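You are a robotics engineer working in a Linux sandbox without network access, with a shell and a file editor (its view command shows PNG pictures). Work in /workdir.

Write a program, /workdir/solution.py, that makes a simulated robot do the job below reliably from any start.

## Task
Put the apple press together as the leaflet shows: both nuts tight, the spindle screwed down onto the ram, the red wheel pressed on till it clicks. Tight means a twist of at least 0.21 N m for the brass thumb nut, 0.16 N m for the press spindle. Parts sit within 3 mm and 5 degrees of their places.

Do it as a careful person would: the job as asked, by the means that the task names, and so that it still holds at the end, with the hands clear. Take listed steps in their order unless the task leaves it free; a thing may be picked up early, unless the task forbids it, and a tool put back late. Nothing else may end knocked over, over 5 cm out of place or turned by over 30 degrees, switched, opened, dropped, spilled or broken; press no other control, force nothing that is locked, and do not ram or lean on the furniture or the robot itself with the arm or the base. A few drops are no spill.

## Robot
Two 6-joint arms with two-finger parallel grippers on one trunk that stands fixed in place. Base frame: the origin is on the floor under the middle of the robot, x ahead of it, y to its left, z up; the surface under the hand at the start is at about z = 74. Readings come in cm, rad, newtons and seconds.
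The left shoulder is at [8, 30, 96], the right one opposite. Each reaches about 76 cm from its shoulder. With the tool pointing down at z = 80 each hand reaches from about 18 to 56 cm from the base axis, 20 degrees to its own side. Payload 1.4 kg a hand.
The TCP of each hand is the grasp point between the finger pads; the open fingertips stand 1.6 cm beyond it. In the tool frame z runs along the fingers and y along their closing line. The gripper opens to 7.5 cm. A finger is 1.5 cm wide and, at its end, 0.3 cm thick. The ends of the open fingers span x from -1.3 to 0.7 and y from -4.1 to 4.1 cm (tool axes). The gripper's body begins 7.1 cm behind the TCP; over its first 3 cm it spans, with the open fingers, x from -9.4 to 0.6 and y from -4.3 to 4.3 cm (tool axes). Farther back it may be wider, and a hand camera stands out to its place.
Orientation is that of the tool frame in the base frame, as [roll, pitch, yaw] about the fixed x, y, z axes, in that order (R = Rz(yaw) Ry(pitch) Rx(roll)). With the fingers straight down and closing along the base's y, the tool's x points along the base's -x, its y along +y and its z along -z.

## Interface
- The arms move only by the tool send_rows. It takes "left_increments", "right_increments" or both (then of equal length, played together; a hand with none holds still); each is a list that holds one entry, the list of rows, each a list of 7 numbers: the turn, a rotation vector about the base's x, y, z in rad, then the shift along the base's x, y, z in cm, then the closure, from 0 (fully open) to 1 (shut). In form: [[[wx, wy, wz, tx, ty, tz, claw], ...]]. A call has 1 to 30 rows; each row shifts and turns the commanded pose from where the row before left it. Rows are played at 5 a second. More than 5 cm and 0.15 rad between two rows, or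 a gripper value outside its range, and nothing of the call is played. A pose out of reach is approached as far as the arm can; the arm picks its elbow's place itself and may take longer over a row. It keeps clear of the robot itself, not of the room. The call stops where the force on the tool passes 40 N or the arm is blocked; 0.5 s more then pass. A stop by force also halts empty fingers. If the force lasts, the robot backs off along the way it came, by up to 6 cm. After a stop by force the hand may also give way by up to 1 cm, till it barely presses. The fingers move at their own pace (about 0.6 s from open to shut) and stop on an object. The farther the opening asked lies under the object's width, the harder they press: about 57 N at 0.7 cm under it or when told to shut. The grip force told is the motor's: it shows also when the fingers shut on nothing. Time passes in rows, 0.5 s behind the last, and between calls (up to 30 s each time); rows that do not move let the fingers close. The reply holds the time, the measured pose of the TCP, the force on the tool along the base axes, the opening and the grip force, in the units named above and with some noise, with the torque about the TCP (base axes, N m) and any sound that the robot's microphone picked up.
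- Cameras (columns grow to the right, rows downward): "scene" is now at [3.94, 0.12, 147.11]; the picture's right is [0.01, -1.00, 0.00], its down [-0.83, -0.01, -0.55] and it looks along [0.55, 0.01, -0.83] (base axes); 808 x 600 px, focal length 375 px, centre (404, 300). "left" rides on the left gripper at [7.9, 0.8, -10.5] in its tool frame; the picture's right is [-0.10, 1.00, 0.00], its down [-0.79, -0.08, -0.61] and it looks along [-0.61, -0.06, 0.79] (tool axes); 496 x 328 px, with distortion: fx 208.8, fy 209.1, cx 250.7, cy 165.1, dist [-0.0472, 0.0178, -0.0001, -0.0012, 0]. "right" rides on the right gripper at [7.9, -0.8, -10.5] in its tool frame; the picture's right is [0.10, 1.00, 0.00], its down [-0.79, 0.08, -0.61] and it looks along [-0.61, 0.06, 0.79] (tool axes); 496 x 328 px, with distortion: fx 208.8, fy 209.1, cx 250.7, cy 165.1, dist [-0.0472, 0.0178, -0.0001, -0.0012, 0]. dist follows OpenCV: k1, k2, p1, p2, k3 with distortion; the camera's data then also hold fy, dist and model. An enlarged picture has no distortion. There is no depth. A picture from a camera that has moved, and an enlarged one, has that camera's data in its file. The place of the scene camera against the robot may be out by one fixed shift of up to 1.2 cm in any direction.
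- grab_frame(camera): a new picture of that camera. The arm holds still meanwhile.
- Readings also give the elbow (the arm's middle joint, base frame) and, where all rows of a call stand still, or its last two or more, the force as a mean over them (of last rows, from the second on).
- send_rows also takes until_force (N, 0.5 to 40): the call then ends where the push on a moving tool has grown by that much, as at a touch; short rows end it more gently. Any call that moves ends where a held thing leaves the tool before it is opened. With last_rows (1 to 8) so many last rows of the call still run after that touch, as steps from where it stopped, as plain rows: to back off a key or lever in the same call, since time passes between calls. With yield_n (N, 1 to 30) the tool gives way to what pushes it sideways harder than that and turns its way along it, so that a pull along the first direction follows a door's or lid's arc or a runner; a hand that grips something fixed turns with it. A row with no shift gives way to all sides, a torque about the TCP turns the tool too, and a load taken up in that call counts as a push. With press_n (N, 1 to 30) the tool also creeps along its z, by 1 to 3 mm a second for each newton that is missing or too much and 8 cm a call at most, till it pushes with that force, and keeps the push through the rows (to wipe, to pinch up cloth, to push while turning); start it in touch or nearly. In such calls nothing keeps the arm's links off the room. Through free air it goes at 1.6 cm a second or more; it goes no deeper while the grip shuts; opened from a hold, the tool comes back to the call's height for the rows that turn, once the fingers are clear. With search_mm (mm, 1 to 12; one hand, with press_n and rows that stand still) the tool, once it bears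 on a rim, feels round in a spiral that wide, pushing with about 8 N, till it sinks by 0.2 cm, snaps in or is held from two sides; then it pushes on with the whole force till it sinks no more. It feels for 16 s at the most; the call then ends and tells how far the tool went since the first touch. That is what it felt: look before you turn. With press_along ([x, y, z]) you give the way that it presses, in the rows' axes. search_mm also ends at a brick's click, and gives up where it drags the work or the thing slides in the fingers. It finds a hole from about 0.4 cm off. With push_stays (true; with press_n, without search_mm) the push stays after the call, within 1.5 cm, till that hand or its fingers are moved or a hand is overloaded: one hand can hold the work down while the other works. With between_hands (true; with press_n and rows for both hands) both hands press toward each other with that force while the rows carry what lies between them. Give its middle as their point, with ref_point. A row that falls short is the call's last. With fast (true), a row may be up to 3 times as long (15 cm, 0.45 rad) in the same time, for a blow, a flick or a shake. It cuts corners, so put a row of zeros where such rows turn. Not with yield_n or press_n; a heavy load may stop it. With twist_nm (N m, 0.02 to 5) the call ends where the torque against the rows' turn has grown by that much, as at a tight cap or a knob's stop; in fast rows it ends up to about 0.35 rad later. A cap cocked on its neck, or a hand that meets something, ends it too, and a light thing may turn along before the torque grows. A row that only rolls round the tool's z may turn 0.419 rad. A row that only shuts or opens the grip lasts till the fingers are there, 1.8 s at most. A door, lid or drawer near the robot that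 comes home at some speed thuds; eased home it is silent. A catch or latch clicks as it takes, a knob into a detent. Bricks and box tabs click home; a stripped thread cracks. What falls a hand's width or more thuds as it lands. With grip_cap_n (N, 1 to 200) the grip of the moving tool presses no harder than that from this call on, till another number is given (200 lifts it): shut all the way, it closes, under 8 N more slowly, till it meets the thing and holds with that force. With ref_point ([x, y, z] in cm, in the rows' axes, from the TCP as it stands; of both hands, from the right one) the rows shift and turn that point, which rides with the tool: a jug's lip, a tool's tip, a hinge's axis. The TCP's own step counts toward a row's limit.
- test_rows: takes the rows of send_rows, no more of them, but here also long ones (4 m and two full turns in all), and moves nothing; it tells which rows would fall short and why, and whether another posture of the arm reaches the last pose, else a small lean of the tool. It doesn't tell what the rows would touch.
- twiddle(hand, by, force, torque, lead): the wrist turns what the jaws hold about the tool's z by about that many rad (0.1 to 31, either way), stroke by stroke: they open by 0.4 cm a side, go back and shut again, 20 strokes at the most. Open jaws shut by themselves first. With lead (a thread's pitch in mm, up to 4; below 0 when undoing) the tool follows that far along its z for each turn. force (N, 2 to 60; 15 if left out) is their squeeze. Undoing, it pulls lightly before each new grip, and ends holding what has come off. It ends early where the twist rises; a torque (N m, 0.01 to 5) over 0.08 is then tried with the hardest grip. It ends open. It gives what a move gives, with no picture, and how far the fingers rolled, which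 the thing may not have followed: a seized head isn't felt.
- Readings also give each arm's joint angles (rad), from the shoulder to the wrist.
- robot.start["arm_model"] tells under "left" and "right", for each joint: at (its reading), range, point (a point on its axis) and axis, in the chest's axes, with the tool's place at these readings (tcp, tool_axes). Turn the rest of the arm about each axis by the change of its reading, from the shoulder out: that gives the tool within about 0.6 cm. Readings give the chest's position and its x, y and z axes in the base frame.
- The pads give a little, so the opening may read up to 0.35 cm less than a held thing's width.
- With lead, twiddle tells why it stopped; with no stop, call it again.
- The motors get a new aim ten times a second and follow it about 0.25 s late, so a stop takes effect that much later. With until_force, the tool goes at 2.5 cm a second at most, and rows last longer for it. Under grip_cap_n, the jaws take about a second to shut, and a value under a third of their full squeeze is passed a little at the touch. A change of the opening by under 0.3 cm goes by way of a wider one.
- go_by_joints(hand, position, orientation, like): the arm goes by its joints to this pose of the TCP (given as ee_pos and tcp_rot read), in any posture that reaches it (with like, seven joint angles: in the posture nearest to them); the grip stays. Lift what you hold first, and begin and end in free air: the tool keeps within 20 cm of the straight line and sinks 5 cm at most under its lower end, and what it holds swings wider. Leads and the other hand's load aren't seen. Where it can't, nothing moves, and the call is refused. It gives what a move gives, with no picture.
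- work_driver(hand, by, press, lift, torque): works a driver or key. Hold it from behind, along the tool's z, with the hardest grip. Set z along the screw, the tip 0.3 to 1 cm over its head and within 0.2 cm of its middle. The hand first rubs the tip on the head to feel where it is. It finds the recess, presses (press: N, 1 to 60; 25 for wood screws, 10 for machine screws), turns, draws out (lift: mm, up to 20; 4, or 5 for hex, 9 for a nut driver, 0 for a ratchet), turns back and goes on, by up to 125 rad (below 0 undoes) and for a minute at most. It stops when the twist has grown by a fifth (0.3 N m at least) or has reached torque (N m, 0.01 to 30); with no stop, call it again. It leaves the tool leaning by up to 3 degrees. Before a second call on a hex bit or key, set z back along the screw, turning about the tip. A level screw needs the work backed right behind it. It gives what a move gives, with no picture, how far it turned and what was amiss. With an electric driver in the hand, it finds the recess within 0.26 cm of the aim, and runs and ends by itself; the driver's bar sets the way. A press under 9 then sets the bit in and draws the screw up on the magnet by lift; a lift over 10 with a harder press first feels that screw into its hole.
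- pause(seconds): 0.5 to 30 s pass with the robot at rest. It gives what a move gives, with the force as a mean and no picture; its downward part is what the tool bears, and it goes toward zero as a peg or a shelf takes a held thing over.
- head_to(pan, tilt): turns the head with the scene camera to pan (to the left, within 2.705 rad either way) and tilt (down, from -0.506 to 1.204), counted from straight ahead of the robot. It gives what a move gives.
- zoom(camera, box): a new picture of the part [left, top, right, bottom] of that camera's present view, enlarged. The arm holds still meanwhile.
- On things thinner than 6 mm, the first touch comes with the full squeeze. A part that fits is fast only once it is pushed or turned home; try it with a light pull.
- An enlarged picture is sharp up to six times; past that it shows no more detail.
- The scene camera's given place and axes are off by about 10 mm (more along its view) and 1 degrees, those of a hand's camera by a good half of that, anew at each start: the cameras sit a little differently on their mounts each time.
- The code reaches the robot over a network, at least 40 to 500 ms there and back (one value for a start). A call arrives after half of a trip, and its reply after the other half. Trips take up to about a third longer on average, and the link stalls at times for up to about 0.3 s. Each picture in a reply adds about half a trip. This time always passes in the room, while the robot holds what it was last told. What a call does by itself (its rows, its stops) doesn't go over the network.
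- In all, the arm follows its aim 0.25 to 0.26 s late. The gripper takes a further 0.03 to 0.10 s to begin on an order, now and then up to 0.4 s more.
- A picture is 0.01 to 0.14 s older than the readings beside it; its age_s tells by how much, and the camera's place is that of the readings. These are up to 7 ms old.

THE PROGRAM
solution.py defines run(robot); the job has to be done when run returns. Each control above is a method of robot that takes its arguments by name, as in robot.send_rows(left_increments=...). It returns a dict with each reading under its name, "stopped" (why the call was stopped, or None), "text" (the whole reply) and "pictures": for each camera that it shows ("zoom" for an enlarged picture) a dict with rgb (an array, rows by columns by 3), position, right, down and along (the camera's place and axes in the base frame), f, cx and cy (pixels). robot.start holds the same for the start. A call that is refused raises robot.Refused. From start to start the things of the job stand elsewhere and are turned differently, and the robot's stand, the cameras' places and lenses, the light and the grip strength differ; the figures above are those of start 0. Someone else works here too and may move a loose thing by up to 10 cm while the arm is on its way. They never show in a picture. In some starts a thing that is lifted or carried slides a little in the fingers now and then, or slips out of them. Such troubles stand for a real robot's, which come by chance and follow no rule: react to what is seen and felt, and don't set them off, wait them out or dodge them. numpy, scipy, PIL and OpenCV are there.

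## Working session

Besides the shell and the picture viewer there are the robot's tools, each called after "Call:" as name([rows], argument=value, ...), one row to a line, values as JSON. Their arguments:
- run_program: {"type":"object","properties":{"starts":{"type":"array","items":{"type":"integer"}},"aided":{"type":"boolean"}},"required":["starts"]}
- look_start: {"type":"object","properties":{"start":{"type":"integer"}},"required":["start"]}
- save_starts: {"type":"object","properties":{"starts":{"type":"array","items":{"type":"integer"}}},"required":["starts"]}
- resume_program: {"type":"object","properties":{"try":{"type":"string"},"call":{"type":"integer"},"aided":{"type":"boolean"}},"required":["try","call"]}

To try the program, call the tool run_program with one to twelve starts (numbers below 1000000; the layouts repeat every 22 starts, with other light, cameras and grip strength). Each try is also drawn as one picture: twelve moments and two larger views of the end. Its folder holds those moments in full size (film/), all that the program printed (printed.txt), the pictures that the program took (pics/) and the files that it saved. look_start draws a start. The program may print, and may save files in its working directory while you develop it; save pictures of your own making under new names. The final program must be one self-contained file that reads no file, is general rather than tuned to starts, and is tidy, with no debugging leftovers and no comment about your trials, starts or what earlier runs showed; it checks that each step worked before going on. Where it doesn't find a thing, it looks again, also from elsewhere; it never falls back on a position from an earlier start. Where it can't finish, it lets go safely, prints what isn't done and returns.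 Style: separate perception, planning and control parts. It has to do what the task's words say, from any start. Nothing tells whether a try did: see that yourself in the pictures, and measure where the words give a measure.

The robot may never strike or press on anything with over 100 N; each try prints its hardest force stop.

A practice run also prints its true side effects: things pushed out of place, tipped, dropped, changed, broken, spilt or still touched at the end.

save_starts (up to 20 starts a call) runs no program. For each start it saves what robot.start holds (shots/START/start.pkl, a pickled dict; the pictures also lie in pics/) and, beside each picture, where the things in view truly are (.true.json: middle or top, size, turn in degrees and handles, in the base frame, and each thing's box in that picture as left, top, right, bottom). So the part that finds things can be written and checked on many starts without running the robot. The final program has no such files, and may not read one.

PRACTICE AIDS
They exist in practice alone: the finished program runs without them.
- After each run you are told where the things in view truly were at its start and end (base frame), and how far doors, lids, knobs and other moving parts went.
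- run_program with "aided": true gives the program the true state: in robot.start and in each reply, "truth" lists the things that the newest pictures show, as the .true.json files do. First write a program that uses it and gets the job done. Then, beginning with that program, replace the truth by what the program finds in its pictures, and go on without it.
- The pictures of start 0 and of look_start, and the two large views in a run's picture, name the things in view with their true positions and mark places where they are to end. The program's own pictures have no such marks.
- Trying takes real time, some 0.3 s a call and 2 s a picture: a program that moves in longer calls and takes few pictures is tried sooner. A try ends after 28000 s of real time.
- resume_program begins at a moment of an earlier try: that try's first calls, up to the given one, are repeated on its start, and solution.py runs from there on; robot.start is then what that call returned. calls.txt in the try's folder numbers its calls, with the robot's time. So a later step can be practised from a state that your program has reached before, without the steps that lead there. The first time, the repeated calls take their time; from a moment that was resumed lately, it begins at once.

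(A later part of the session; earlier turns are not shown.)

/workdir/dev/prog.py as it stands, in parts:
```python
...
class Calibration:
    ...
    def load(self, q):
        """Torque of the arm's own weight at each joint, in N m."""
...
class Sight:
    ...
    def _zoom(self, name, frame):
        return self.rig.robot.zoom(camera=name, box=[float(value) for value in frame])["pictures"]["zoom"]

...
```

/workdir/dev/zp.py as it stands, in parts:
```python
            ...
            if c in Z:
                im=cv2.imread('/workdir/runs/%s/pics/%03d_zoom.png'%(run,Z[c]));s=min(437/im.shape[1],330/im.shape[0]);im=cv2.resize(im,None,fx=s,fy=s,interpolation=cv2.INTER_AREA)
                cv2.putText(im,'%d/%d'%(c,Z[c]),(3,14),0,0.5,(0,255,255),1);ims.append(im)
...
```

```bash
cd /workdir; cat src/87_handling.py src/88_fastening.py src/84_seats.py
```

```text
# =============================================================================
# Control: picking up, lining up and letting go
# =============================================================================

class Unseen(Setback):
    """The fingers hold something, but the cameras do not find it there."""


def spread_about(body, point, turn, shift):
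    """Covariance of a body that may turn about a point of its parent's frame, and shift."""
    lever = np.eye(6)
    lever[3:, :3] = np.cross(np.eye(3), body.local[:3, 3] - point).T
    return lever @ spread(turn, shift) @ lever.T


def between_pads(in_hand, grasp):
    """The pads centre a part between them and align it; the rest of its pose stays as it was."""
    off = step_between(pose(PINCH), in_hand @ grasp.tool @ pose(PINCH)) * (0, 1, 0, 1, 0, 1)
    return stepped(pose(PINCH), off) @ pose(-PINCH) @ inv(grasp.tool)


class Handler:
    """Handles single parts, watching with the hand camera and the head camera."""

    TRIALS = ((0, 0), (-0.14, 0), (0, 0), (0.14, 0), (-0.26, 0.06), (0.26, -0.06), (-0.06, -0.14), (0.06, 0.14))
    SNAP_PUSHES = (3, 5, 8, 12, 16)

    def __init__(self, mover):
        self.mover, self.sight, self.rig, self.world = mover, mover.sight, mover.rig, mover.world

    def look(self, arm, part, also=(), border=2.0, **options):
        """Fit the hand and a part to both cameras' views of that part and of some more points."""
        points = np.vstack([corners_of(part), *also])
        views = [self.sight.hand_view(arm, points, border), self.sight.head_view(points, border)]
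        landmarks = [other for other in self.world.obstacles(part) if other.kind != "leaflet"
                     and np.linalg.norm(other.position[:2] - part.position[:2]) < 22]
        return self.sight.fix(arm, views, landmarks, [part], **options).good

    def check(self, arm, stopped=None):
        """Make sure that the fingers still hold what they held, and that the last move was not stopped."""
        part = arm.held
        if part is not None and arm.width < arm.hold_width - min(0.15 + 0.12 * arm.hold_width, 0.5):
            if arm.width > 0.15:
                arm.hold_width = arm.width
                raise Setback(f"the {part.kind} is slipping in the fingers")
            self.world.parts.remove(part)
            arm.held = None
            raise Setback(f"the {part.kind} slipped out of the fingers")
        if stopped:
            raise Setback(f"the {arm.name} arm was stopped: {stopped}")

    def reach(self, arm, target, within=0.15, shift=1.0):
        """Bring the fingertips to their place along a straight line, by the readings alone."""
        trim = np.zeros(6)
        for attempt in range(5):
            wanting = arm.error(target, PINCH)
            miss = max(np.linalg.norm(wanting[3:]), 8 * np.linalg.norm(wanting[:3]))
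            if miss < within + 0.02 * attempt:
                break
            if miss > 0.7 and attempt < 2:
                self.check(arm, arm.slide_to(target, shift))
            else:
                goal = arm.angles_for(target)
                self.check(arm, arm.settle_to(goal + arm.resting(goal) + trim))
                trim += np.clip(0.45 * (goal - arm.q), -0.3 * DEG, 0.3 * DEG)

    # -- picking up and letting go --------------------------------------------

    def _close_in(self, arm, part, tool, way, width):
        """Come down over a part along a way, finding the part anew at each point of it."""
        self.mover.go(arm, shifted(part.pose @ tool, way[-1]), width)
        arm.anchor()
        for offset in way[::-1]:
            self.reach(arm, shifted(part.pose @ tool, offset), 0.8, 2.0)
            if part.tumbles and self.sight.lies_otherwise(part, self.sight.hand_view(arm, corners_of(part), 2.5)):
                raise Setback(f"the {part.kind} lies otherwise than it seemed")
            part.cov = resting_spread(part, 0.1, 1.5) if part.kind == "stave" else resting_spread(part, 0.4, 3)
            if not self.look(arm, part):
                self.world.parts.remove(part)
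                raise Setback(f"the {part.kind} is not where it was")
        self.reach(arm, shifted(part.pose @ tool, way[0]), 0.3)

    def pick(self, move):
        """Take a part from where it rests and lift it."""
        arm, part, grasp, way = move.arm, move.part, move.grasp, move.get.way
        part.local = move.get.where
        self._close_in(arm, part, grasp.tool, way, grasp.width + move.source.room)
        self.reach(arm, part.pose @ grasp.tool, 0.17, 0.7)
        in_hand = inv(arm.pose) @ part.pose
        arm.shut(grasp.width)
        print('   closed',arm.width,grasp.width)
        if not -0.2 < grasp.width - arm.width < 0.25 + 0.12 * grasp.width:
            arm.set_width(grasp.width + move.source.room)
            raise Setback(f"the fingers did not close on the {part.kind}")
        self._take(arm, part, grasp, in_hand)
        for _ in range(2):
            self.check(arm, arm.slide(way[0], 0.7))
            print('   lifted',part.position[2]-move.get.where[2,3])
            if part.position[2] > move.get.where[2, 3] + way[0][2] / 2:
                return
        raise Setback(f"the {part.kind} does not come up")

    @staticmethod
    def _take(arm, part, grasp, in_hand):
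        part.parent, part.local, part.askew = arm.hand, between_pads(in_hand, grasp), False
        part.cov = spread_about(part, PINCH, (1, 2.5, 1), (0.2, 0.06, 0.2))
        arm.held, arm.grasp, arm.hold_width, arm.hold_seen = part, grasp, arm.width, (part.local, part.cov)

    def release(self, arm, rise):
        """Let go, opening as far as there is room, and rise clear."""
        part = arm.held
        part.attach(None)
        arm.held = None
        arm.relax()
        way_up = arm.angles_for(np.array([shifted(arm.pose, Z * height) for height in (0, rise / 2)]))
        rooms = [room for room in (2.4, 1.6, 1.1, 0.7)
                 if Space(arm, self.world.obstacles(part), arm.grasp.width + room).gaps(way_up, 1).min() > 0.2]
        arm.set_width(arm.grasp.width + max(rooms, default=0.45))
        self.check(arm, arm.slide(rise * Z, 0.8))

    def back_off(self, arm):
        """After a setback: rise clear of the work. A part that is stuck fast is let go where it is."""
        arm.anchor()
        self.check(arm)
        for _ in range(3):
            if self.mover.space(arm).gaps(arm.q[None])[0] > 1.5:
                return
            height = arm.pose[2, 3]
            self.check(arm, arm.rise(3.5))
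            if arm.held is not None and arm.pose[2, 3] < height + 0.8:
                arm.held.askew = True
                self.release(arm, 4)

    # -- lining up and fitting ------------------------------------------------

    def watch(self, arm, goal):
        """See how the held part lies in the hand and against its goal; what this view leaves open stays as seen on the way."""
        part, (local, cov) = arm.held, arm.hold_seen
        self.check(arm)
        before = part, local, cov + spread_about(part, PINCH, (0.5, 0.8, 0.5), 0.08)
        for turn, shift in (((0.7, 4, 0.7), (0.5, 0.06, 0.5)), ((2, 15, 2), (1.0, 0.1, 1.0))):
            part.local = between_pads(part.local, arm.grasp)
            part.cov = spread_about(part, PINCH, turn, shift)
            if self.look(arm, part, [goal[:3, 3]], before=before):
                return
        raise Unseen(f"the {part.kind} is not seen in the hand")

    @staticmethod
    def offset(arm, goal):
        """The turn and shift that the held part still needs to reach a goal."""
        return step_between(arm.held.pose, goal)

    def bring(self, arm, where, within=0.3, shift=1.0):
        self.reach(arm, where @ inv(arm.held.local), within, shift)

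    def carry(self, arm, put):
        """Carry the held part along a station's way, looking at each point of it."""
        self.mover.go(arm, shifted(put.where, put.way[-1]) @ inv(arm.held.local))
        for offset in put.way[:0:-1]:
            self.bring(arm, shifted(put.where, offset), 0.6)
            self.watch(arm, shifted(put.where, put.way[0]))
            arm.hold_seen = arm.held.local, arm.held.cov
            self._check_room(arm, [shifted(put.where, offset) for offset in (put.way[0], put.early * Z)])

    def _check_room(self, arm, wheres):
        """Make sure that the hand can bring its part to some poses, the way the part now lies in it."""
        qs, margins = arm.calibration.inverse(np.array(wheres) @ inv(arm.held.local))
        print('   room',margins,Space(arm, self.world.obstacles(), arm.width).gaps(qs, 0.25))
        if margins.min() < -0.03 or Space(arm, self.world.obstacles(), arm.width).gaps(qs, 0.25).min() < -0.25:
            raise Setback(f"the {arm.held.kind} has shifted too far in the fingers")

    @staticmethod
    def drift(arm):
        """How the held part moves for each cm that the shoulder alone lowers it."""
        motion = arm.slopes(arm.q, arm.held.local[:3, 3])[3:, 1]
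        return motion / -motion[2]

    def wanting(self, arm, entry):
        """The turn and the sideways shift by which the shoulder alone would miss the entry."""
        step = self.offset(arm, entry)
        step[3:] += self.drift(arm) * step[5]
        return step

    def line_up(self, arm, entry, station, tries=5):
        """With the wrist alone, bring the held part where the shoulder would lower it onto the entry.

        Gives the number of corrections made.
        """
        weights = np.array([1 / (3 * DEG), 1 / (3 * DEG), 2 / station.turn, 50, 50, 1.5])
        trim = np.zeros(6)
        for attempt in range(tries):
            wanting = self.wanting(arm, entry)
            if np.linalg.norm(wanting[3:5]) < station.within and abs(wanting[2]) < station.turn:
                return attempt
            slopes = arm.slopes(arm.q, arm.held.local[:3, 3])[:, 3:]
            slopes[3:5] += np.outer(self.drift(arm)[:2], slopes[5])
            goal = arm.read + np.append(np.zeros(3), np.linalg.lstsq(slopes * weights[:, None], wanting * weights, rcond=None)[0])
            self.check(arm, arm.shake_to(goal + arm.resting(goal) + trim))
            trim[3:] += (goal - arm.read)[3:] / (attempt + 1.5)
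        return tries

    def hover(self, arm, entry, station, height=0.8):
        """Hold the part just above an entry, lined up with it as the cameras tell."""
        for _ in range(3):
            self.bring(arm, shifted(entry, -height * self.drift(arm)), 0.3)
            self.watch(arm, entry)
            wanting = self.wanting(arm, entry)
            if np.linalg.norm(wanting[3:5]) < 0.4 and np.linalg.norm(wanting[:3]) < 2 * DEG and self.offset(arm, entry)[5] < -0.3:
                break
        if self.line_up(arm, entry, station):
            self.watch(arm, entry)
            self.line_up(arm, entry, station)

    def dip(self, arm, depth):
        """Lower the held part by the shoulder alone."""
        shoulder = np.eye(6)[1]
        change = shoulder * depth / -arm.slopes(arm.q, arm.held.local[:3, 3])[5, 1]
        aim = arm.read + arm.resting(arm.q) + shoulder * arm.FRICTION
        self.check(arm, arm.play([aim + change * share for share in np.linspace(0, 1, int(depth / 0.3) + 2)]))

    def snap(self, arm, goal):
        """Push the held part straight down, harder and harder; gives whether it was heard to snap home."""
        q, point = arm.angles_for(shifted(goal, 0.4 * Z) @ inv(arm.held.local)) - arm.q + arm.read, arm.held.local[:3, 3]
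        for push in self.SNAP_PUSHES:
            if self.rig.snapped or push > 8 and self.offset(arm, goal)[5] < -0.7:
                break
            self.check(arm, arm.play([q + arm.resting(q) + arm.yielding(q, -push * Z, point)] * 3))
            print('   push',push,self.offset(arm,goal)[3:],self.rig.snapped)
        self.check(arm, arm.relax())
        return self.rig.snapped

    def enter(self, arm, station, put):
        """Get the held part into its place; where it lands on the rim, try again a little to one side."""
        outward = unit((arm.held.position - arm.camera.position) * (1, 1, 0))
        for along, across in self.TRIALS:
            entry = shifted(put.where, station.depth * Z + along * outward + across * np.cross(Z, outward))
            self.hover(arm, entry, station)
            print('   before dip',self.wanting(arm,entry)[3:5],self.offset(arm,entry)[:3]/DEG,'h %.2f'%-self.offset(arm,entry)[5])
            if np.linalg.norm(self.wanting(arm, entry)[3:5]) > 0.3 or self.offset(arm, entry)[5] > -0.1:
                continue
            self.rig.snapped = False
            self.dip(arm, 1.6 - self.offset(arm, entry)[5])
            print('   after dip',self.offset(arm,entry)[3:],self.offset(arm,entry)[:3]/DEG)
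            if self.snap(arm, put.where) if station.snaps \
                    else self.offset(arm, entry)[5] > 0.45 and self.lower(arm, shifted(put.where, max(put.early, station.drop) * Z)):
                return
        raise Setback(f"the {arm.held.kind} does not go into its place")

    def lower(self, arm, where):
        """Lower the held part; where it sticks, shake it and push a little harder. Gives whether it got there."""
        for beyond in (0.3, 1.2) if self.offset(arm, where)[5] < 0.05 else ():
            self.check(arm, arm.slide_to(shifted(where, -beyond * Z) @ inv(arm.held.local), 0.5))
            print('   lowered',self.offset(arm,where)[3:],self.offset(arm,where)[:3]/DEG)
            if self.offset(arm, where)[5] < -0.5:
                self.check(arm, arm.shake_to(arm.aim))
            if self.offset(arm, where)[5] > -0.25 or np.linalg.norm(self.offset(arm, where)[3:5]) > 0.6:
                break
        return self.offset(arm, where)[5] > -0.5

    def place(self, arm, station, put):
        """Put the held part down at a station, and see how it has come to rest."""
        part, goal = arm.held, put.where
        self.carry(arm, put)
        if station.depth:
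            self.enter(arm, station, put)
        else:
            self.bring(arm, shifted(goal, 1.5 * Z))
            with contextlib.suppress(Unseen):
                self.watch(arm, goal)
            self.lower(arm, goal)
        self.release(arm, 5 if part.kind == "stave" else 4)
        self._inspect(arm, part, shifted(goal, station.thread.travel * Z) if station.thread else goal)

    def put_away(self, arm, station, put):
        """Set the held part down after a setback; if the cameras do not find it in the hand, open just above its place."""
        try:
            self.place(arm, station, put)
        except Unseen:
            part = arm.held
            self.bring(arm, shifted(put.where, 0.4 * Z))
            self.release(arm, 5)
            self.world.parts.remove(part)

    def rake(self, arm, stroke, put):
        """Push a low part along the table with the held stave."""
        above = shifted(put.where, stroke.LIFT * Z)
        self.mover.go(arm, above @ inv(arm.held.local))
        self.bring(arm, above, 0.5)
        self.watch(arm, put.where)
        self.bring(arm, above, 0.3)
        self.bring(arm, put.where, 0.25, 0.7)
        self.check(arm, arm.slide_to(shifted(put.where, stroke.push) @ inv(arm.held.local), 0.5))
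        stroke.part.local = shifted(stroke.part.pose, stroke.shift)
        self.check(arm, arm.slide(stroke.LIFT * Z - 0.5 * unit(stroke.push)))

    def _inspect(self, arm, part, goal):
        """Find a part that has just been let go: at its goal, looking twice if it seems askew, or where the fingers had it."""
        at_goal, as_held = (goal, spread((1.5, 1.5, 2), (0.15, 0.15, 0.6))), (part.local, spread(4, (0.4, 0.4, 1)))
        for attempt, (part.local, part.cov) in enumerate((at_goal, at_goal, as_held)):
            if self.look(arm, part, ends=part.ends()):
                print('   INSPECT',part.kind,step_between(goal,part.pose)[:3]/DEG,step_between(goal,part.pose)[3:])
                part.found_near(goal)
                if attempt or not part.askew:
                    return
        self.world.parts.remove(part)
        raise Setback(f"the {part.kind} is not where it was put")


# =============================================================================
# Control: screwing parts down
# =============================================================================

class Fastener:
    """Turns nuts and the spindle. The tool leans, so each stroke swings the whole hand round the thread's axis."""

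    FRICTION_TWIST, FIRST_TWIST, SEATED, LIFT = 0.15, 0.25, 0.3, 0.8

    def __init__(self, handler):
        self.handler, self.mover, self.rig = handler, handler.mover, handler.rig

    @staticmethod
    def _arc(arm, tool, axis, angle, drop, step):
        """Aims that swing a tool pose round an upright axis; neither the tool nor a joint turns by more than a step in a row."""
        shares = np.linspace(0, 1, 120)
        qs = arm.angles_for(np.array([shifted(turned(tool, Z * angle * k, axis), -Z * drop * k) for k in shares]))
        travel = np.cumsum(np.append(0, np.maximum(np.abs(np.diff(qs, axis=0)).max(1), abs(angle) * shares[1])))
        chosen = np.searchsorted(travel, np.linspace(0, travel[-1], int(travel[-1] / step) + 2)[1:] - 1e-9)
        return arm.aims_along(qs[np.maximum(chosen, 0)])

    def _height(self, arm, seat):
        """How far a part on its thread stands above its seat."""
        part = seat.part
        for _ in range(2):
            self.handler.check(arm, arm.relax())
            part.cov = spread((0.4, 0.4, 20 if PERIODS[part.kind] else 0), (0.06, 0.06, 0.2))
            if self.handler.look(arm, part):
                return part.position[2] - seat.where[2, 3]
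        raise Setback(f"the {part.kind} is not seen on its thread")

    def screw(self, seat, sweep):
        """Screw a part that rests on its thread down till it is tight."""
        arm, part, thread, width = sweep.arm, seat.part, seat.thread, sweep.grasp.width + sweep.ROOM
        drop, stiff = thread.pitch * sweep.angle / (2 * np.pi), False

        def start():
            return pose(part.position, sweep.where[:3, :3]) @ sweep.grasp.tool

        self.mover.go(arm, shifted(start(), 2.5 * Z), width)
        arm.anchor()
        for stroke in range(int(1.5 * thread.travel / drop) + 8):
            if stroke % 3 == 0 or stiff:
                height = self._height(arm, seat)
                print('  stroke',stroke,'height %.2f'%height,'yaw %.0f'%(yaw_of(part.pose)/DEG))
            self.handler.reach(arm, start(), 0.35, 0.7)
            first = arm.pose
            try:
                self._grip(arm, part, thread)
                if height < self.SEATED and (stiff or height < -0.05):
                    seat.tight = self._tighten(arm, part, thread, sweep.angle, drop)
                    stiff = False
                else:
                    stiff = self._spin(arm, part, sweep.angle, drop, height < drop + self.SEATED)
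            finally:
                arm.set_width(width, grip_cap_n=200)
            angle = -step_between(first, arm.pose)[2]
            height -= drop * angle / sweep.angle
            part.local = shifted(part.pose @ upright(0, 0, 0, -angle), (seat.where[2, 3] + max(height, 0) - part.position[2]) * Z)
            if seat.tight:
                return self.handler.check(arm, arm.rise(3))
            back = self._arc(arm, shifted(turned(start(), -Z * angle, part.position), self.LIFT * Z), part.position, angle, 0, 8 * DEG)
            self.handler.check(arm, arm.play(back + back[-1:] * 2))
        raise Setback(f"the {part.kind} does not get tight")

    @staticmethod
    def _grip(arm, part, thread):
        arm.shut(3.1, grip_cap_n=thread.grip)
        if not 2.4 < arm.width < 3.4:
            raise Setback(f"the fingers did not close on the {part.kind}")

    def _spin(self, arm, part, angle, drop, near_the_end):
        """One stroke; gives whether it met a resistance."""
        first=arm.pose
        aims = self._arc(arm, arm.pose, part.position, -angle, drop + 0.05, (5 if near_the_end else 7.5) * DEG)
        stopped = arm.play(aims, twist_nm=self.FIRST_TWIST) if near_the_end else arm.play(aims)
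        print('     spin %.0f Tz %.2f'%(-step_between(first,arm.pose)[2]/DEG,arm.torque[2]),arm.force,'w',arm.width,(apply(arm.pose,PINCH)-part.position).round(2),stopped)
        if stopped:
            arm.anchor()
        return bool(stopped)

    def _tighten(self, arm, part, thread, angle, drop):
        """One stroke in short steps; gives whether the twist has reached its mark."""
        first=arm.pose
        for aim in self._arc(arm, arm.pose, part.position, -angle, drop / 2, 4 * DEG):
            self.handler.check(arm, arm.play([aim]))
            twist = arm.torque[2] + np.cross(arm.pose[:3, 3] - part.position, arm.force)[2] / 100
            print('     %.0f Tz %.2f %.2f'%(-step_between(first,arm.pose)[2]/DEG,arm.torque[2],twist),arm.force,'w',arm.width,(apply(arm.pose,PINCH)-part.position).round(2))
            if twist > thread.twist + self.FRICTION_TWIST:
                break
        arm.relax()
        return twist > thread.twist + self.FRICTION_TWIST


# =============================================================================
# Planning: where each part belongs
# =============================================================================

class Thread:
    """A screw thread: its pitch and travel, the twist (N m) to tighten it by, and a grip (N) that slips not far above that."""

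    def __init__(self, pitch, travel, twist, grip):
        self.pitch, self.travel, self.twist, self.grip = pitch, travel, twist, grip


THREADS = {"nut": Thread(0.125, 0.75, 0.36, 38), "spindle": Thread(0.4, 1.65, 0.34, 30)}


class Seat(Station):
    """A part's place in the press. It may lie on the axis of another part, its carrier.

    A part with much play in its seat drops the last few mm, since a push would send it off centre.
    Only the flanged hoop, on the staves' tops, has play enough to sit too far off; it is held to a closer tolerance.
    """

    CENTRED, OFF_CENTRE, PLAY = 0.2, 0.29, 0.4

    def __init__(self, kind, where, depth, within, ways=None, room=0.8, early=((0.0, 0.0),), carrier=None, drop=0.0):
        ways = ways or [[(depth + 2.5) * Z], [(depth + 1.5) * Z - 2 * X]]
        super().__init__(kind, where, [[(depth + 0.8) * Z] + way for way in ways], room, early, depth, within)
        self.thread, self.snaps, self.carrier = THREADS.get(kind), kind == "wheel", carrier
        self.drop, self.tolerance = drop, self.CENTRED if kind == "flanged hoop" else self.PLAY
        self.part, self.tight = None, False

    @property
    def done(self):
        return self.part is not None and (self.tight or self.thread is None)

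    def holds(self, part):
        """Whether a part sits here, if only loosely on the thread."""
        offset = part.position - self.where[:3, 3]
        yaw = wrap(yaw_of(part.pose) - yaw_of(self.where), PERIODS[self.kind]) if self.kind in self.TURNS else 0
        return part.kind == self.kind and np.linalg.norm(offset[:2]) < self.tolerance and tilt_of(part.pose) < 4 * DEG \
            and abs(yaw) < 3.5 * DEG and -0.5 < offset[2] < 0.27 + (self.thread.travel + 0.1 if self.thread else 0)

    def relent(self):
        """After a miss, ask for a little less of the centring."""
        self.tolerance = max(self.tolerance, min(self.tolerance + 0.03, self.OFF_CENTRE))


def stave_seats(press):
    seats = []
    for number in range(12):
        where = press.pose @ upright(0, 0, 0, number * 30 * DEG) @ pose((POCKET_RADIUS, 0, POCKET_FLOOR))
        ways = [[1.2 * where[:3, 0] + height * Z for height in (3.4, 11.5)], [3.4 * Z - 3.5 * where[:3, 0]]]
        seats.append(Seat("stave", where, RING_TOP - POCKET_FLOOR, 0.07, ways, 0.4, ((0, 0), (0.7, 0.15), (1.2, 0.4), (1.5, 0.8))))
    return seats


def other_seats(press):
    """The seats of all parts but the staves, in the leaflet's order."""
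    def at(height, y=0.0, yaw=0.0):
        return press.pose @ upright(0, y, height, yaw)

    stave_top = POCKET_FLOOR + STAVE_LENGTH
    spindle_tip = RING_TOP + RAM_HEIGHT + 0.1
    wheel_foot = spindle_tip + HEX_TOP + 0.2
    return [Seat("black hoop", at(RING_TOP), stave_top - RING_TOP, 0.07, early=((0, 0), (0.7, 0.2), (1.5, 0.5), (2.5, 1.0))),
            Seat("flanged hoop", at(stave_top - 1.4), 1.4, 0.07, drop=0.5),
            Seat("ram", at(RING_TOP), stave_top + 0.2 - RING_TOP, 0.1, early=((0, 0), (0.6, 0.4)), drop=0.8),
            Seat("beam", at(POST_TOP, yaw=90 * DEG), STUD_TOP - POST_TOP, 0.06, early=((0, 0), (0.6, 0.3), (1.2, 0.7))),
            *[Seat("nut", at(POST_TOP + BEAM_HEIGHT, side * POST_Y), STUD_TOP - POST_TOP - BEAM_HEIGHT, 0.06,
                   early=((THREADS["nut"].travel, 0),)) for side in (-1, 1)],
            Seat("spindle", at(spindle_tip), POST_TOP + BUSH_TOP - spindle_tip, 0.08,
                 early=((THREADS["spindle"].travel, 0),), carrier="beam"),
            Seat("wheel", at(wheel_foot), spindle_tip + PIN_TOP - wheel_foot, 0.06, carrier="spindle")]
```

```bash
cd /workdir; cat > dev/gain.py <<'E'
import cv2,numpy as np,glob,json,os
for d in sorted(glob.glob('/workdir/runs/056_*')+glob.glob('/workdir/runs/063_*')+glob.glob('/workdir/runs/066_*')):
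    out=[];seen=set()
    for f in sorted(glob.glob(d+'/pics/0[0-6]*_zoom.json')):
        j=json.load(open(f))
        if j['position'][2]<130 and j['f']<230 and abs(j['position'][1])>33 and np.sign(j['position'][1]) not in seen:
            seen.add(np.sign(j['position'][1]))
            im=cv2.imread(f[:-5]+'.png')[...,::-1]/255;h,w=im.shape[:2]
            c=np.array([im[int(y*h),int(x*w)] for x in np.arange(.1,.9,.05) for y in np.arange(.25,.6,.05)])
            out.append((os.path.basename(f)[:3],(0.76/np.median(c[c.sum(1)>=np.percentile(c.sum(1),40)],0)).round(2)))
    print(d[-11:],out)
E
python3 dev/gain.py; ls runs/066_start34/pics/*.png | wc -l; python3 - <<'E'
import re
L=open('/workdir/runs/066_start34/calls.txt').read().split('\n')
print(len(L)); print(';'.join(l.replace(' s ',' ').replace('send_rows','S').replace('zoom','z').replace('go_by_joints','G') for l in L[560:1216:6]))
E
```

```text
056_start24 [('012', array([0.98, 0.98, 0.99])), ('029', array([1.62, 2.02, 2.45]))]
056_start25 [('012', array([0.88, 0.93, 0.97])), ('034', array([0.85, 0.84, 0.83]))]
056_start27 [('012', array([1.01, 1.03, 1.08])), ('031', array([1.08, 1.08, 1.09]))]
056_start28 [('012', array([0.91, 0.87, 0.89])), ('032', array([0.93, 0.9 , 0.93]))]
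063_start29 [('012', array([0.91, 0.93, 0.98])), ('034', array([0.89, 0.91, 0.94]))]
063_start31 [('011', array([0.95, 0.95, 0.96])), ('029', array([0.93, 0.94, 0.95]))]
063_start32 [('012', array([0.97, 0.98, 1.04])), ('034', array([1.03, 1.  , 1.  ]))]
063_start33 [('012', array([0.99, 1.09, 1.22])), ('031', array([0.92, 0.93, 0.97]))]
066_start34 [('012', array([1.11, 1.06, 1.13])), ('032', array([1.02, 1.02, 1.08]))]
066_start36 [('012', array([1.01, 0.98, 0.98])), ('032', array([0.97, 0.98, 0.98]))]
066_start37 [('012', array([1.05, 1.06, 1.12])), ('031', array([0.99, 0.98, 1.04]))]
066_start38 [('012', array([1.64, 1.85, 2.11])), ('036', array([1.7 , 1.95, 2.23]))]
445
1217
561 976.4 z;567 987.0 S;573 997.7 S;579 1002.8 z;585 1014.0 S;591 1023.6 S;597 1024.9 z;603 1034.7 S;609 1041.8 S;615 1052.6 S;621 1062.2 z;627 1069.2 z;633 1076.0 z;639 1087.9 S;645 1098.5 S;651 1118.3 S;657 1140.8 S;663 1148.3 S;669 1168.4 S;675 1188.6 S;681 1202.4 z;687 1222.6 S;693 1242.6 S;699 1260.6 S;705 1276.2 S;711 1292.3 S;717 1317.7 S;723 1339.1 S;729 1357.2 S;735 1373.8 S;741 1396.3 S;747 1418.9 S;753 1435.3 S;759 1453.8 S;765 1459.6 z;771 1468.1 S;777 1480.2 z;783 1488.7 S;789 1494.9 S;795 1502.3 S;801 1511.7 z;807 1523.3 S;813 1531.3 S;819 1544.5 S;825 1545.8 z;831 1557.5 z;837 1567.3 S;843 1573.0 S;849 1585.7 S;855 1588.7 z;861 1600.2 z;867 1607.2 G;873 1618.8 z;879 1629.2 S;885 1634.8 S;891 1640.7 z;897 1646.6 S;903 1651.8 S;909 1662.0 z;915 1668.9 G;921 1673.1 z;927 1687.8 S;933 1690.8 z;939 1705.6 z;945 1716.8 S;951 1726.7 z;957 1735.0 S;963 1740.6 S;969 1763.3 S;975 1781.5 S;981 1794.4 S;987 1814.3 S;993 1834.6 S;999 1854.8 S;1005 1865.0 S;1011 1884.7 S;1017 1905.2 S;1023 1925.1 S;1029 1934.0 S;1035 1961.0 S;1041 1985.2 S;1047 2006.0 S;1053 2019.0 S;1059 2044.0 S;1065 2065.6 S;1071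 2091.6 S;1077 2102.2 z;1083 2128.5 S;1089 2140.8 S;1095 2146.9 S;1101 2152.6 S;1107 2158.0 S;1113 2164.1 S;1119 2171.9 z;1125 2182.6 S;1131 2192.6 z;1137 2197.5 G;1143 2199.4 z;1149 2203.0 z;1155 2206.6 z;1161 2209.6 G;1167 2211.5 z;1173 2215.2 z;1179 2218.8 z;1185 2221.8 G;1191 2223.8 z;1197 2227.3 z;1203 2230.9 z;1209 2233.9 G;1215 2235.9 z
```

```bash
cd /workdir/runs/066_start34; ls pics/*.png | sed 's/pics\///; s/_zoom.png//' | tr '\n' ' ' | cut -c1100-; echo; grep -c zoom calls.txt; sed -n 1070,1130p calls.txt | sed 's/ s / /; s/send_rows/S/; s/zoom/z/' | tr '\n' ';'; ls film
```

```text
407 409 410 412 413 417 418 424 425 426 434 435 444 445 447 448 450 451 454 455 461 462 464 465 466 467 468 469 473 474 476 477 490 491 492 493 495 496 498 499 507 508 512 513 514 515 516 517 520 521 523 524 529 530 532 533 539 540 551 552 554 555 556 557 558 559 562 563 568 569 573 574 580 581 583 584 585 586 587 588 592 593 595 596 608 609 610 611 612 613 616 617 619 620 625 626 629 630 633 634 641 642 644 645 646 647 648 649 652 653 654 656 657 658 663 664 670 671 673 674 680 681 683 684 685 686 687 688 693 694 713 714 735 736 756 757 781 782 806 807 824 825 836 837 838 839 840 841 846 847 857 858 859 860 861 862 867 868 880 881 882 883 884 885 890 891 900 901 911 912 913 914 915 916 921 922 933 934 935 936 937 938 943 944 952 953 969 970 971 972 973 974 977 978 979 981 982 983 989 990 993 994 

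442
1070 2081.7 S;1071 2091.6 S;1072 2094.1 S;1073 2095.1 S;1074 2101.0 S;1075 2101.8 S;1076 2102.0 z;1077 2102.2 z;1078 2104.2 S;1079 2116.4 S;1080 2118.9 S;1081 2120.0 S;1082 2125.6 S;1083 2128.5 S;1084 2131.4 S;1085 2134.2 S;1086 2135.9 S;1087 2138.9 S;1088 2139.7 go_by_joints;1089 2140.8 S;1090 2142.7 S;1091 2143.5 S;1092 2143.7 z;1093 2143.9 z;1094 2145.3 S;1095 2146.9 S;1096 2147.8 S;1097 2148.7 S;1098 2149.5 S;1099 2150.4 S;1100 2151.2 S;1101 2152.6 S;1102 2153.4 S;1103 2154.5 S;1104 2155.4 S;1105 2156.2 S;1106 2157.1 S;1107 2158.0 S;1108 2158.8 S;1109 2159.7 S;1110 2160.5 S;1111 2161.4 S;1112 2162.4 S;1113 2164.1 S;1114 2170.8 S;1115 2171.0 z;1116 2171.2 z;1117 2171.4 z;1118 2171.7 z;1119 2171.9 z;1120 2172.1 z;1121 2179.1 S;1122 2180.0 go_by_joints;1123 2180.1 z;1124 2180.3 z;1125 2182.6 S;1126 2183.7 S;1127 2185.5 S;1128 2186.5 go_by_joints;1129 2187.3 go_by_joints;1130 2192.4 S;00_0s.png
01_62s.png
02_131s.png
03_209s.png
04_340s.png
05_523s.png
06_821s.png
07_1012s.png
08_1247s.png
09_1536s.png
10_1895s.png
11_2236s.png
```

```bash
cd /workdir; cat > dev/pm.py <<'E'
import sys,glob,os,re,cv2,numpy as np
# pm.py run t0 t1 out cols scale : montage of the zooms between two robot times
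d,t0,t1,out,cols,sc=sys.argv[1],float(sys.argv[2]),float(sys.argv[3]),sys.argv[4],int(sys.argv[5]),float(sys.argv[6])
only=sys.argv[7] if len(sys.argv)>7 else ''
import json
fs=sorted(glob.glob(f'/workdir/runs/{d}/pics/*_zoom.png'),key=lambda f:int(os.path.basename(f).split('_')[0]))
cs=[l.split() for l in open(f'/workdir/runs/{d}/calls.txt') if 'zoom' in l]
ims=[]
for f,c in zip(fs,cs):
    if t0<=float(c[1])<=t1:
        head=json.load(open(f[:-4]+'.json'))['position'][2]>140
        if only=='hand' and head or only=='head' and not head: continue
        im=cv2.resize(cv2.imread(f),(int(496*sc),int(328*sc)),interpolation=cv2.INTER_AREA)
        cv2.putText(im,f'{c[0]} {c[1]} #{os.path.basename(f)[:-9]}',(2,12),0,0.42,(0,255,255),1); ims.append(im)
print(len(ims))
ims+= [ims[0]*0]*(-len(ims)%cols)
cv2.imwrite(out,np.vstack([np.hstack(ims[i:i+cols]) for i in range(0,len(ims),cols)]))
E
python3 dev/pm.py 066_start34 2100 2181 /tmp/a.png 4 0.6; python3 dev/pm.py 066_start34 1475 1700 /tmp/b.png 6 0.45 hand
```

```text
12
13
```

View /tmp/a.png

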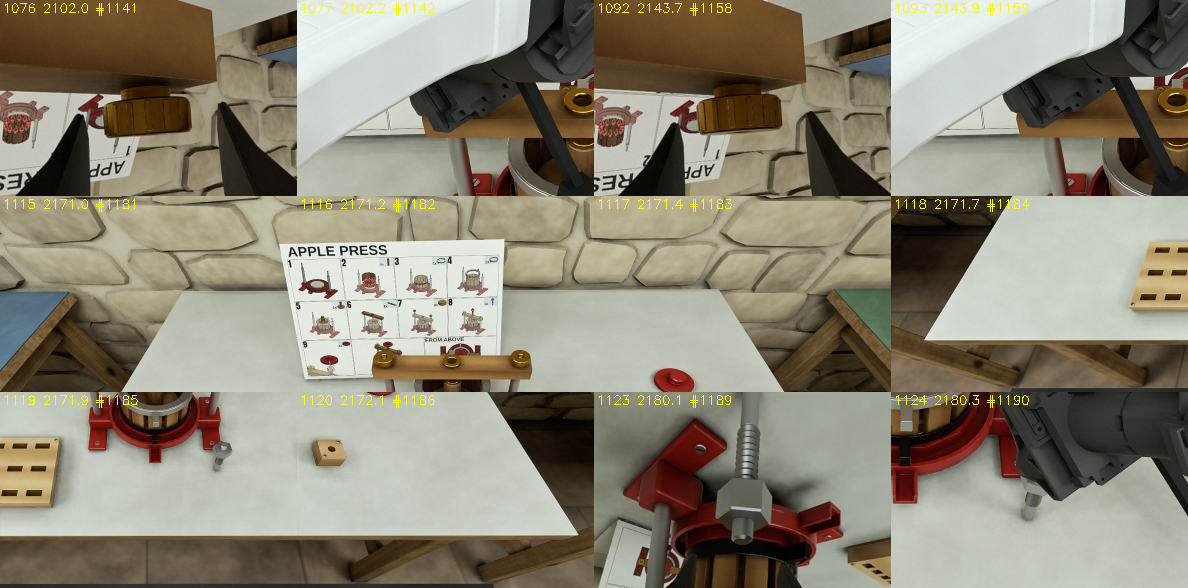

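View /tmp/b.png

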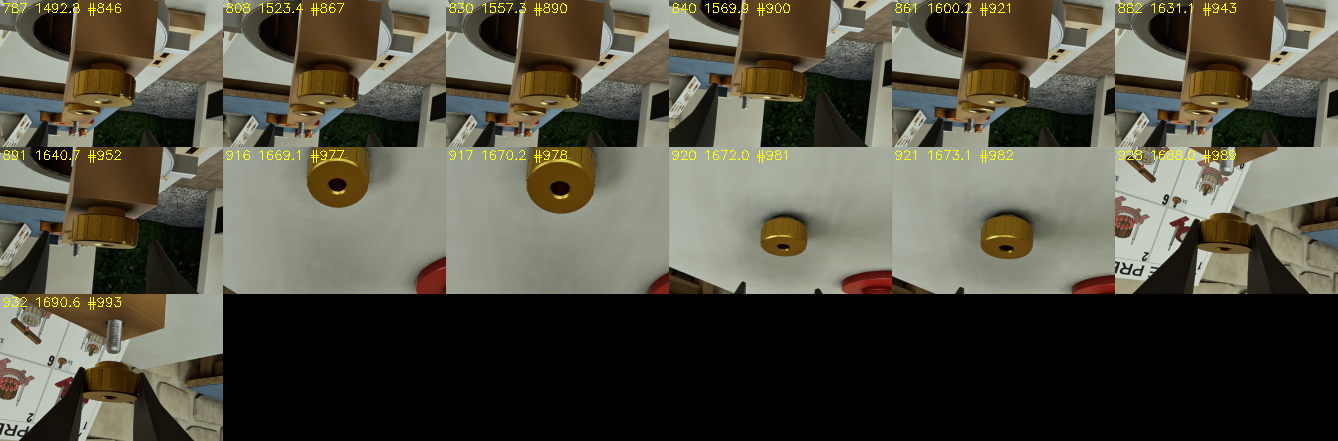

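```bash
cd /workdir; python3 dev/pm.py 066_start34 815 1000 /tmp/a.png 8 0.4; python3 dev/pm.py 066_start34 2179 2200 /tmp/b.png 4 0.6
```

```text
54
14
```

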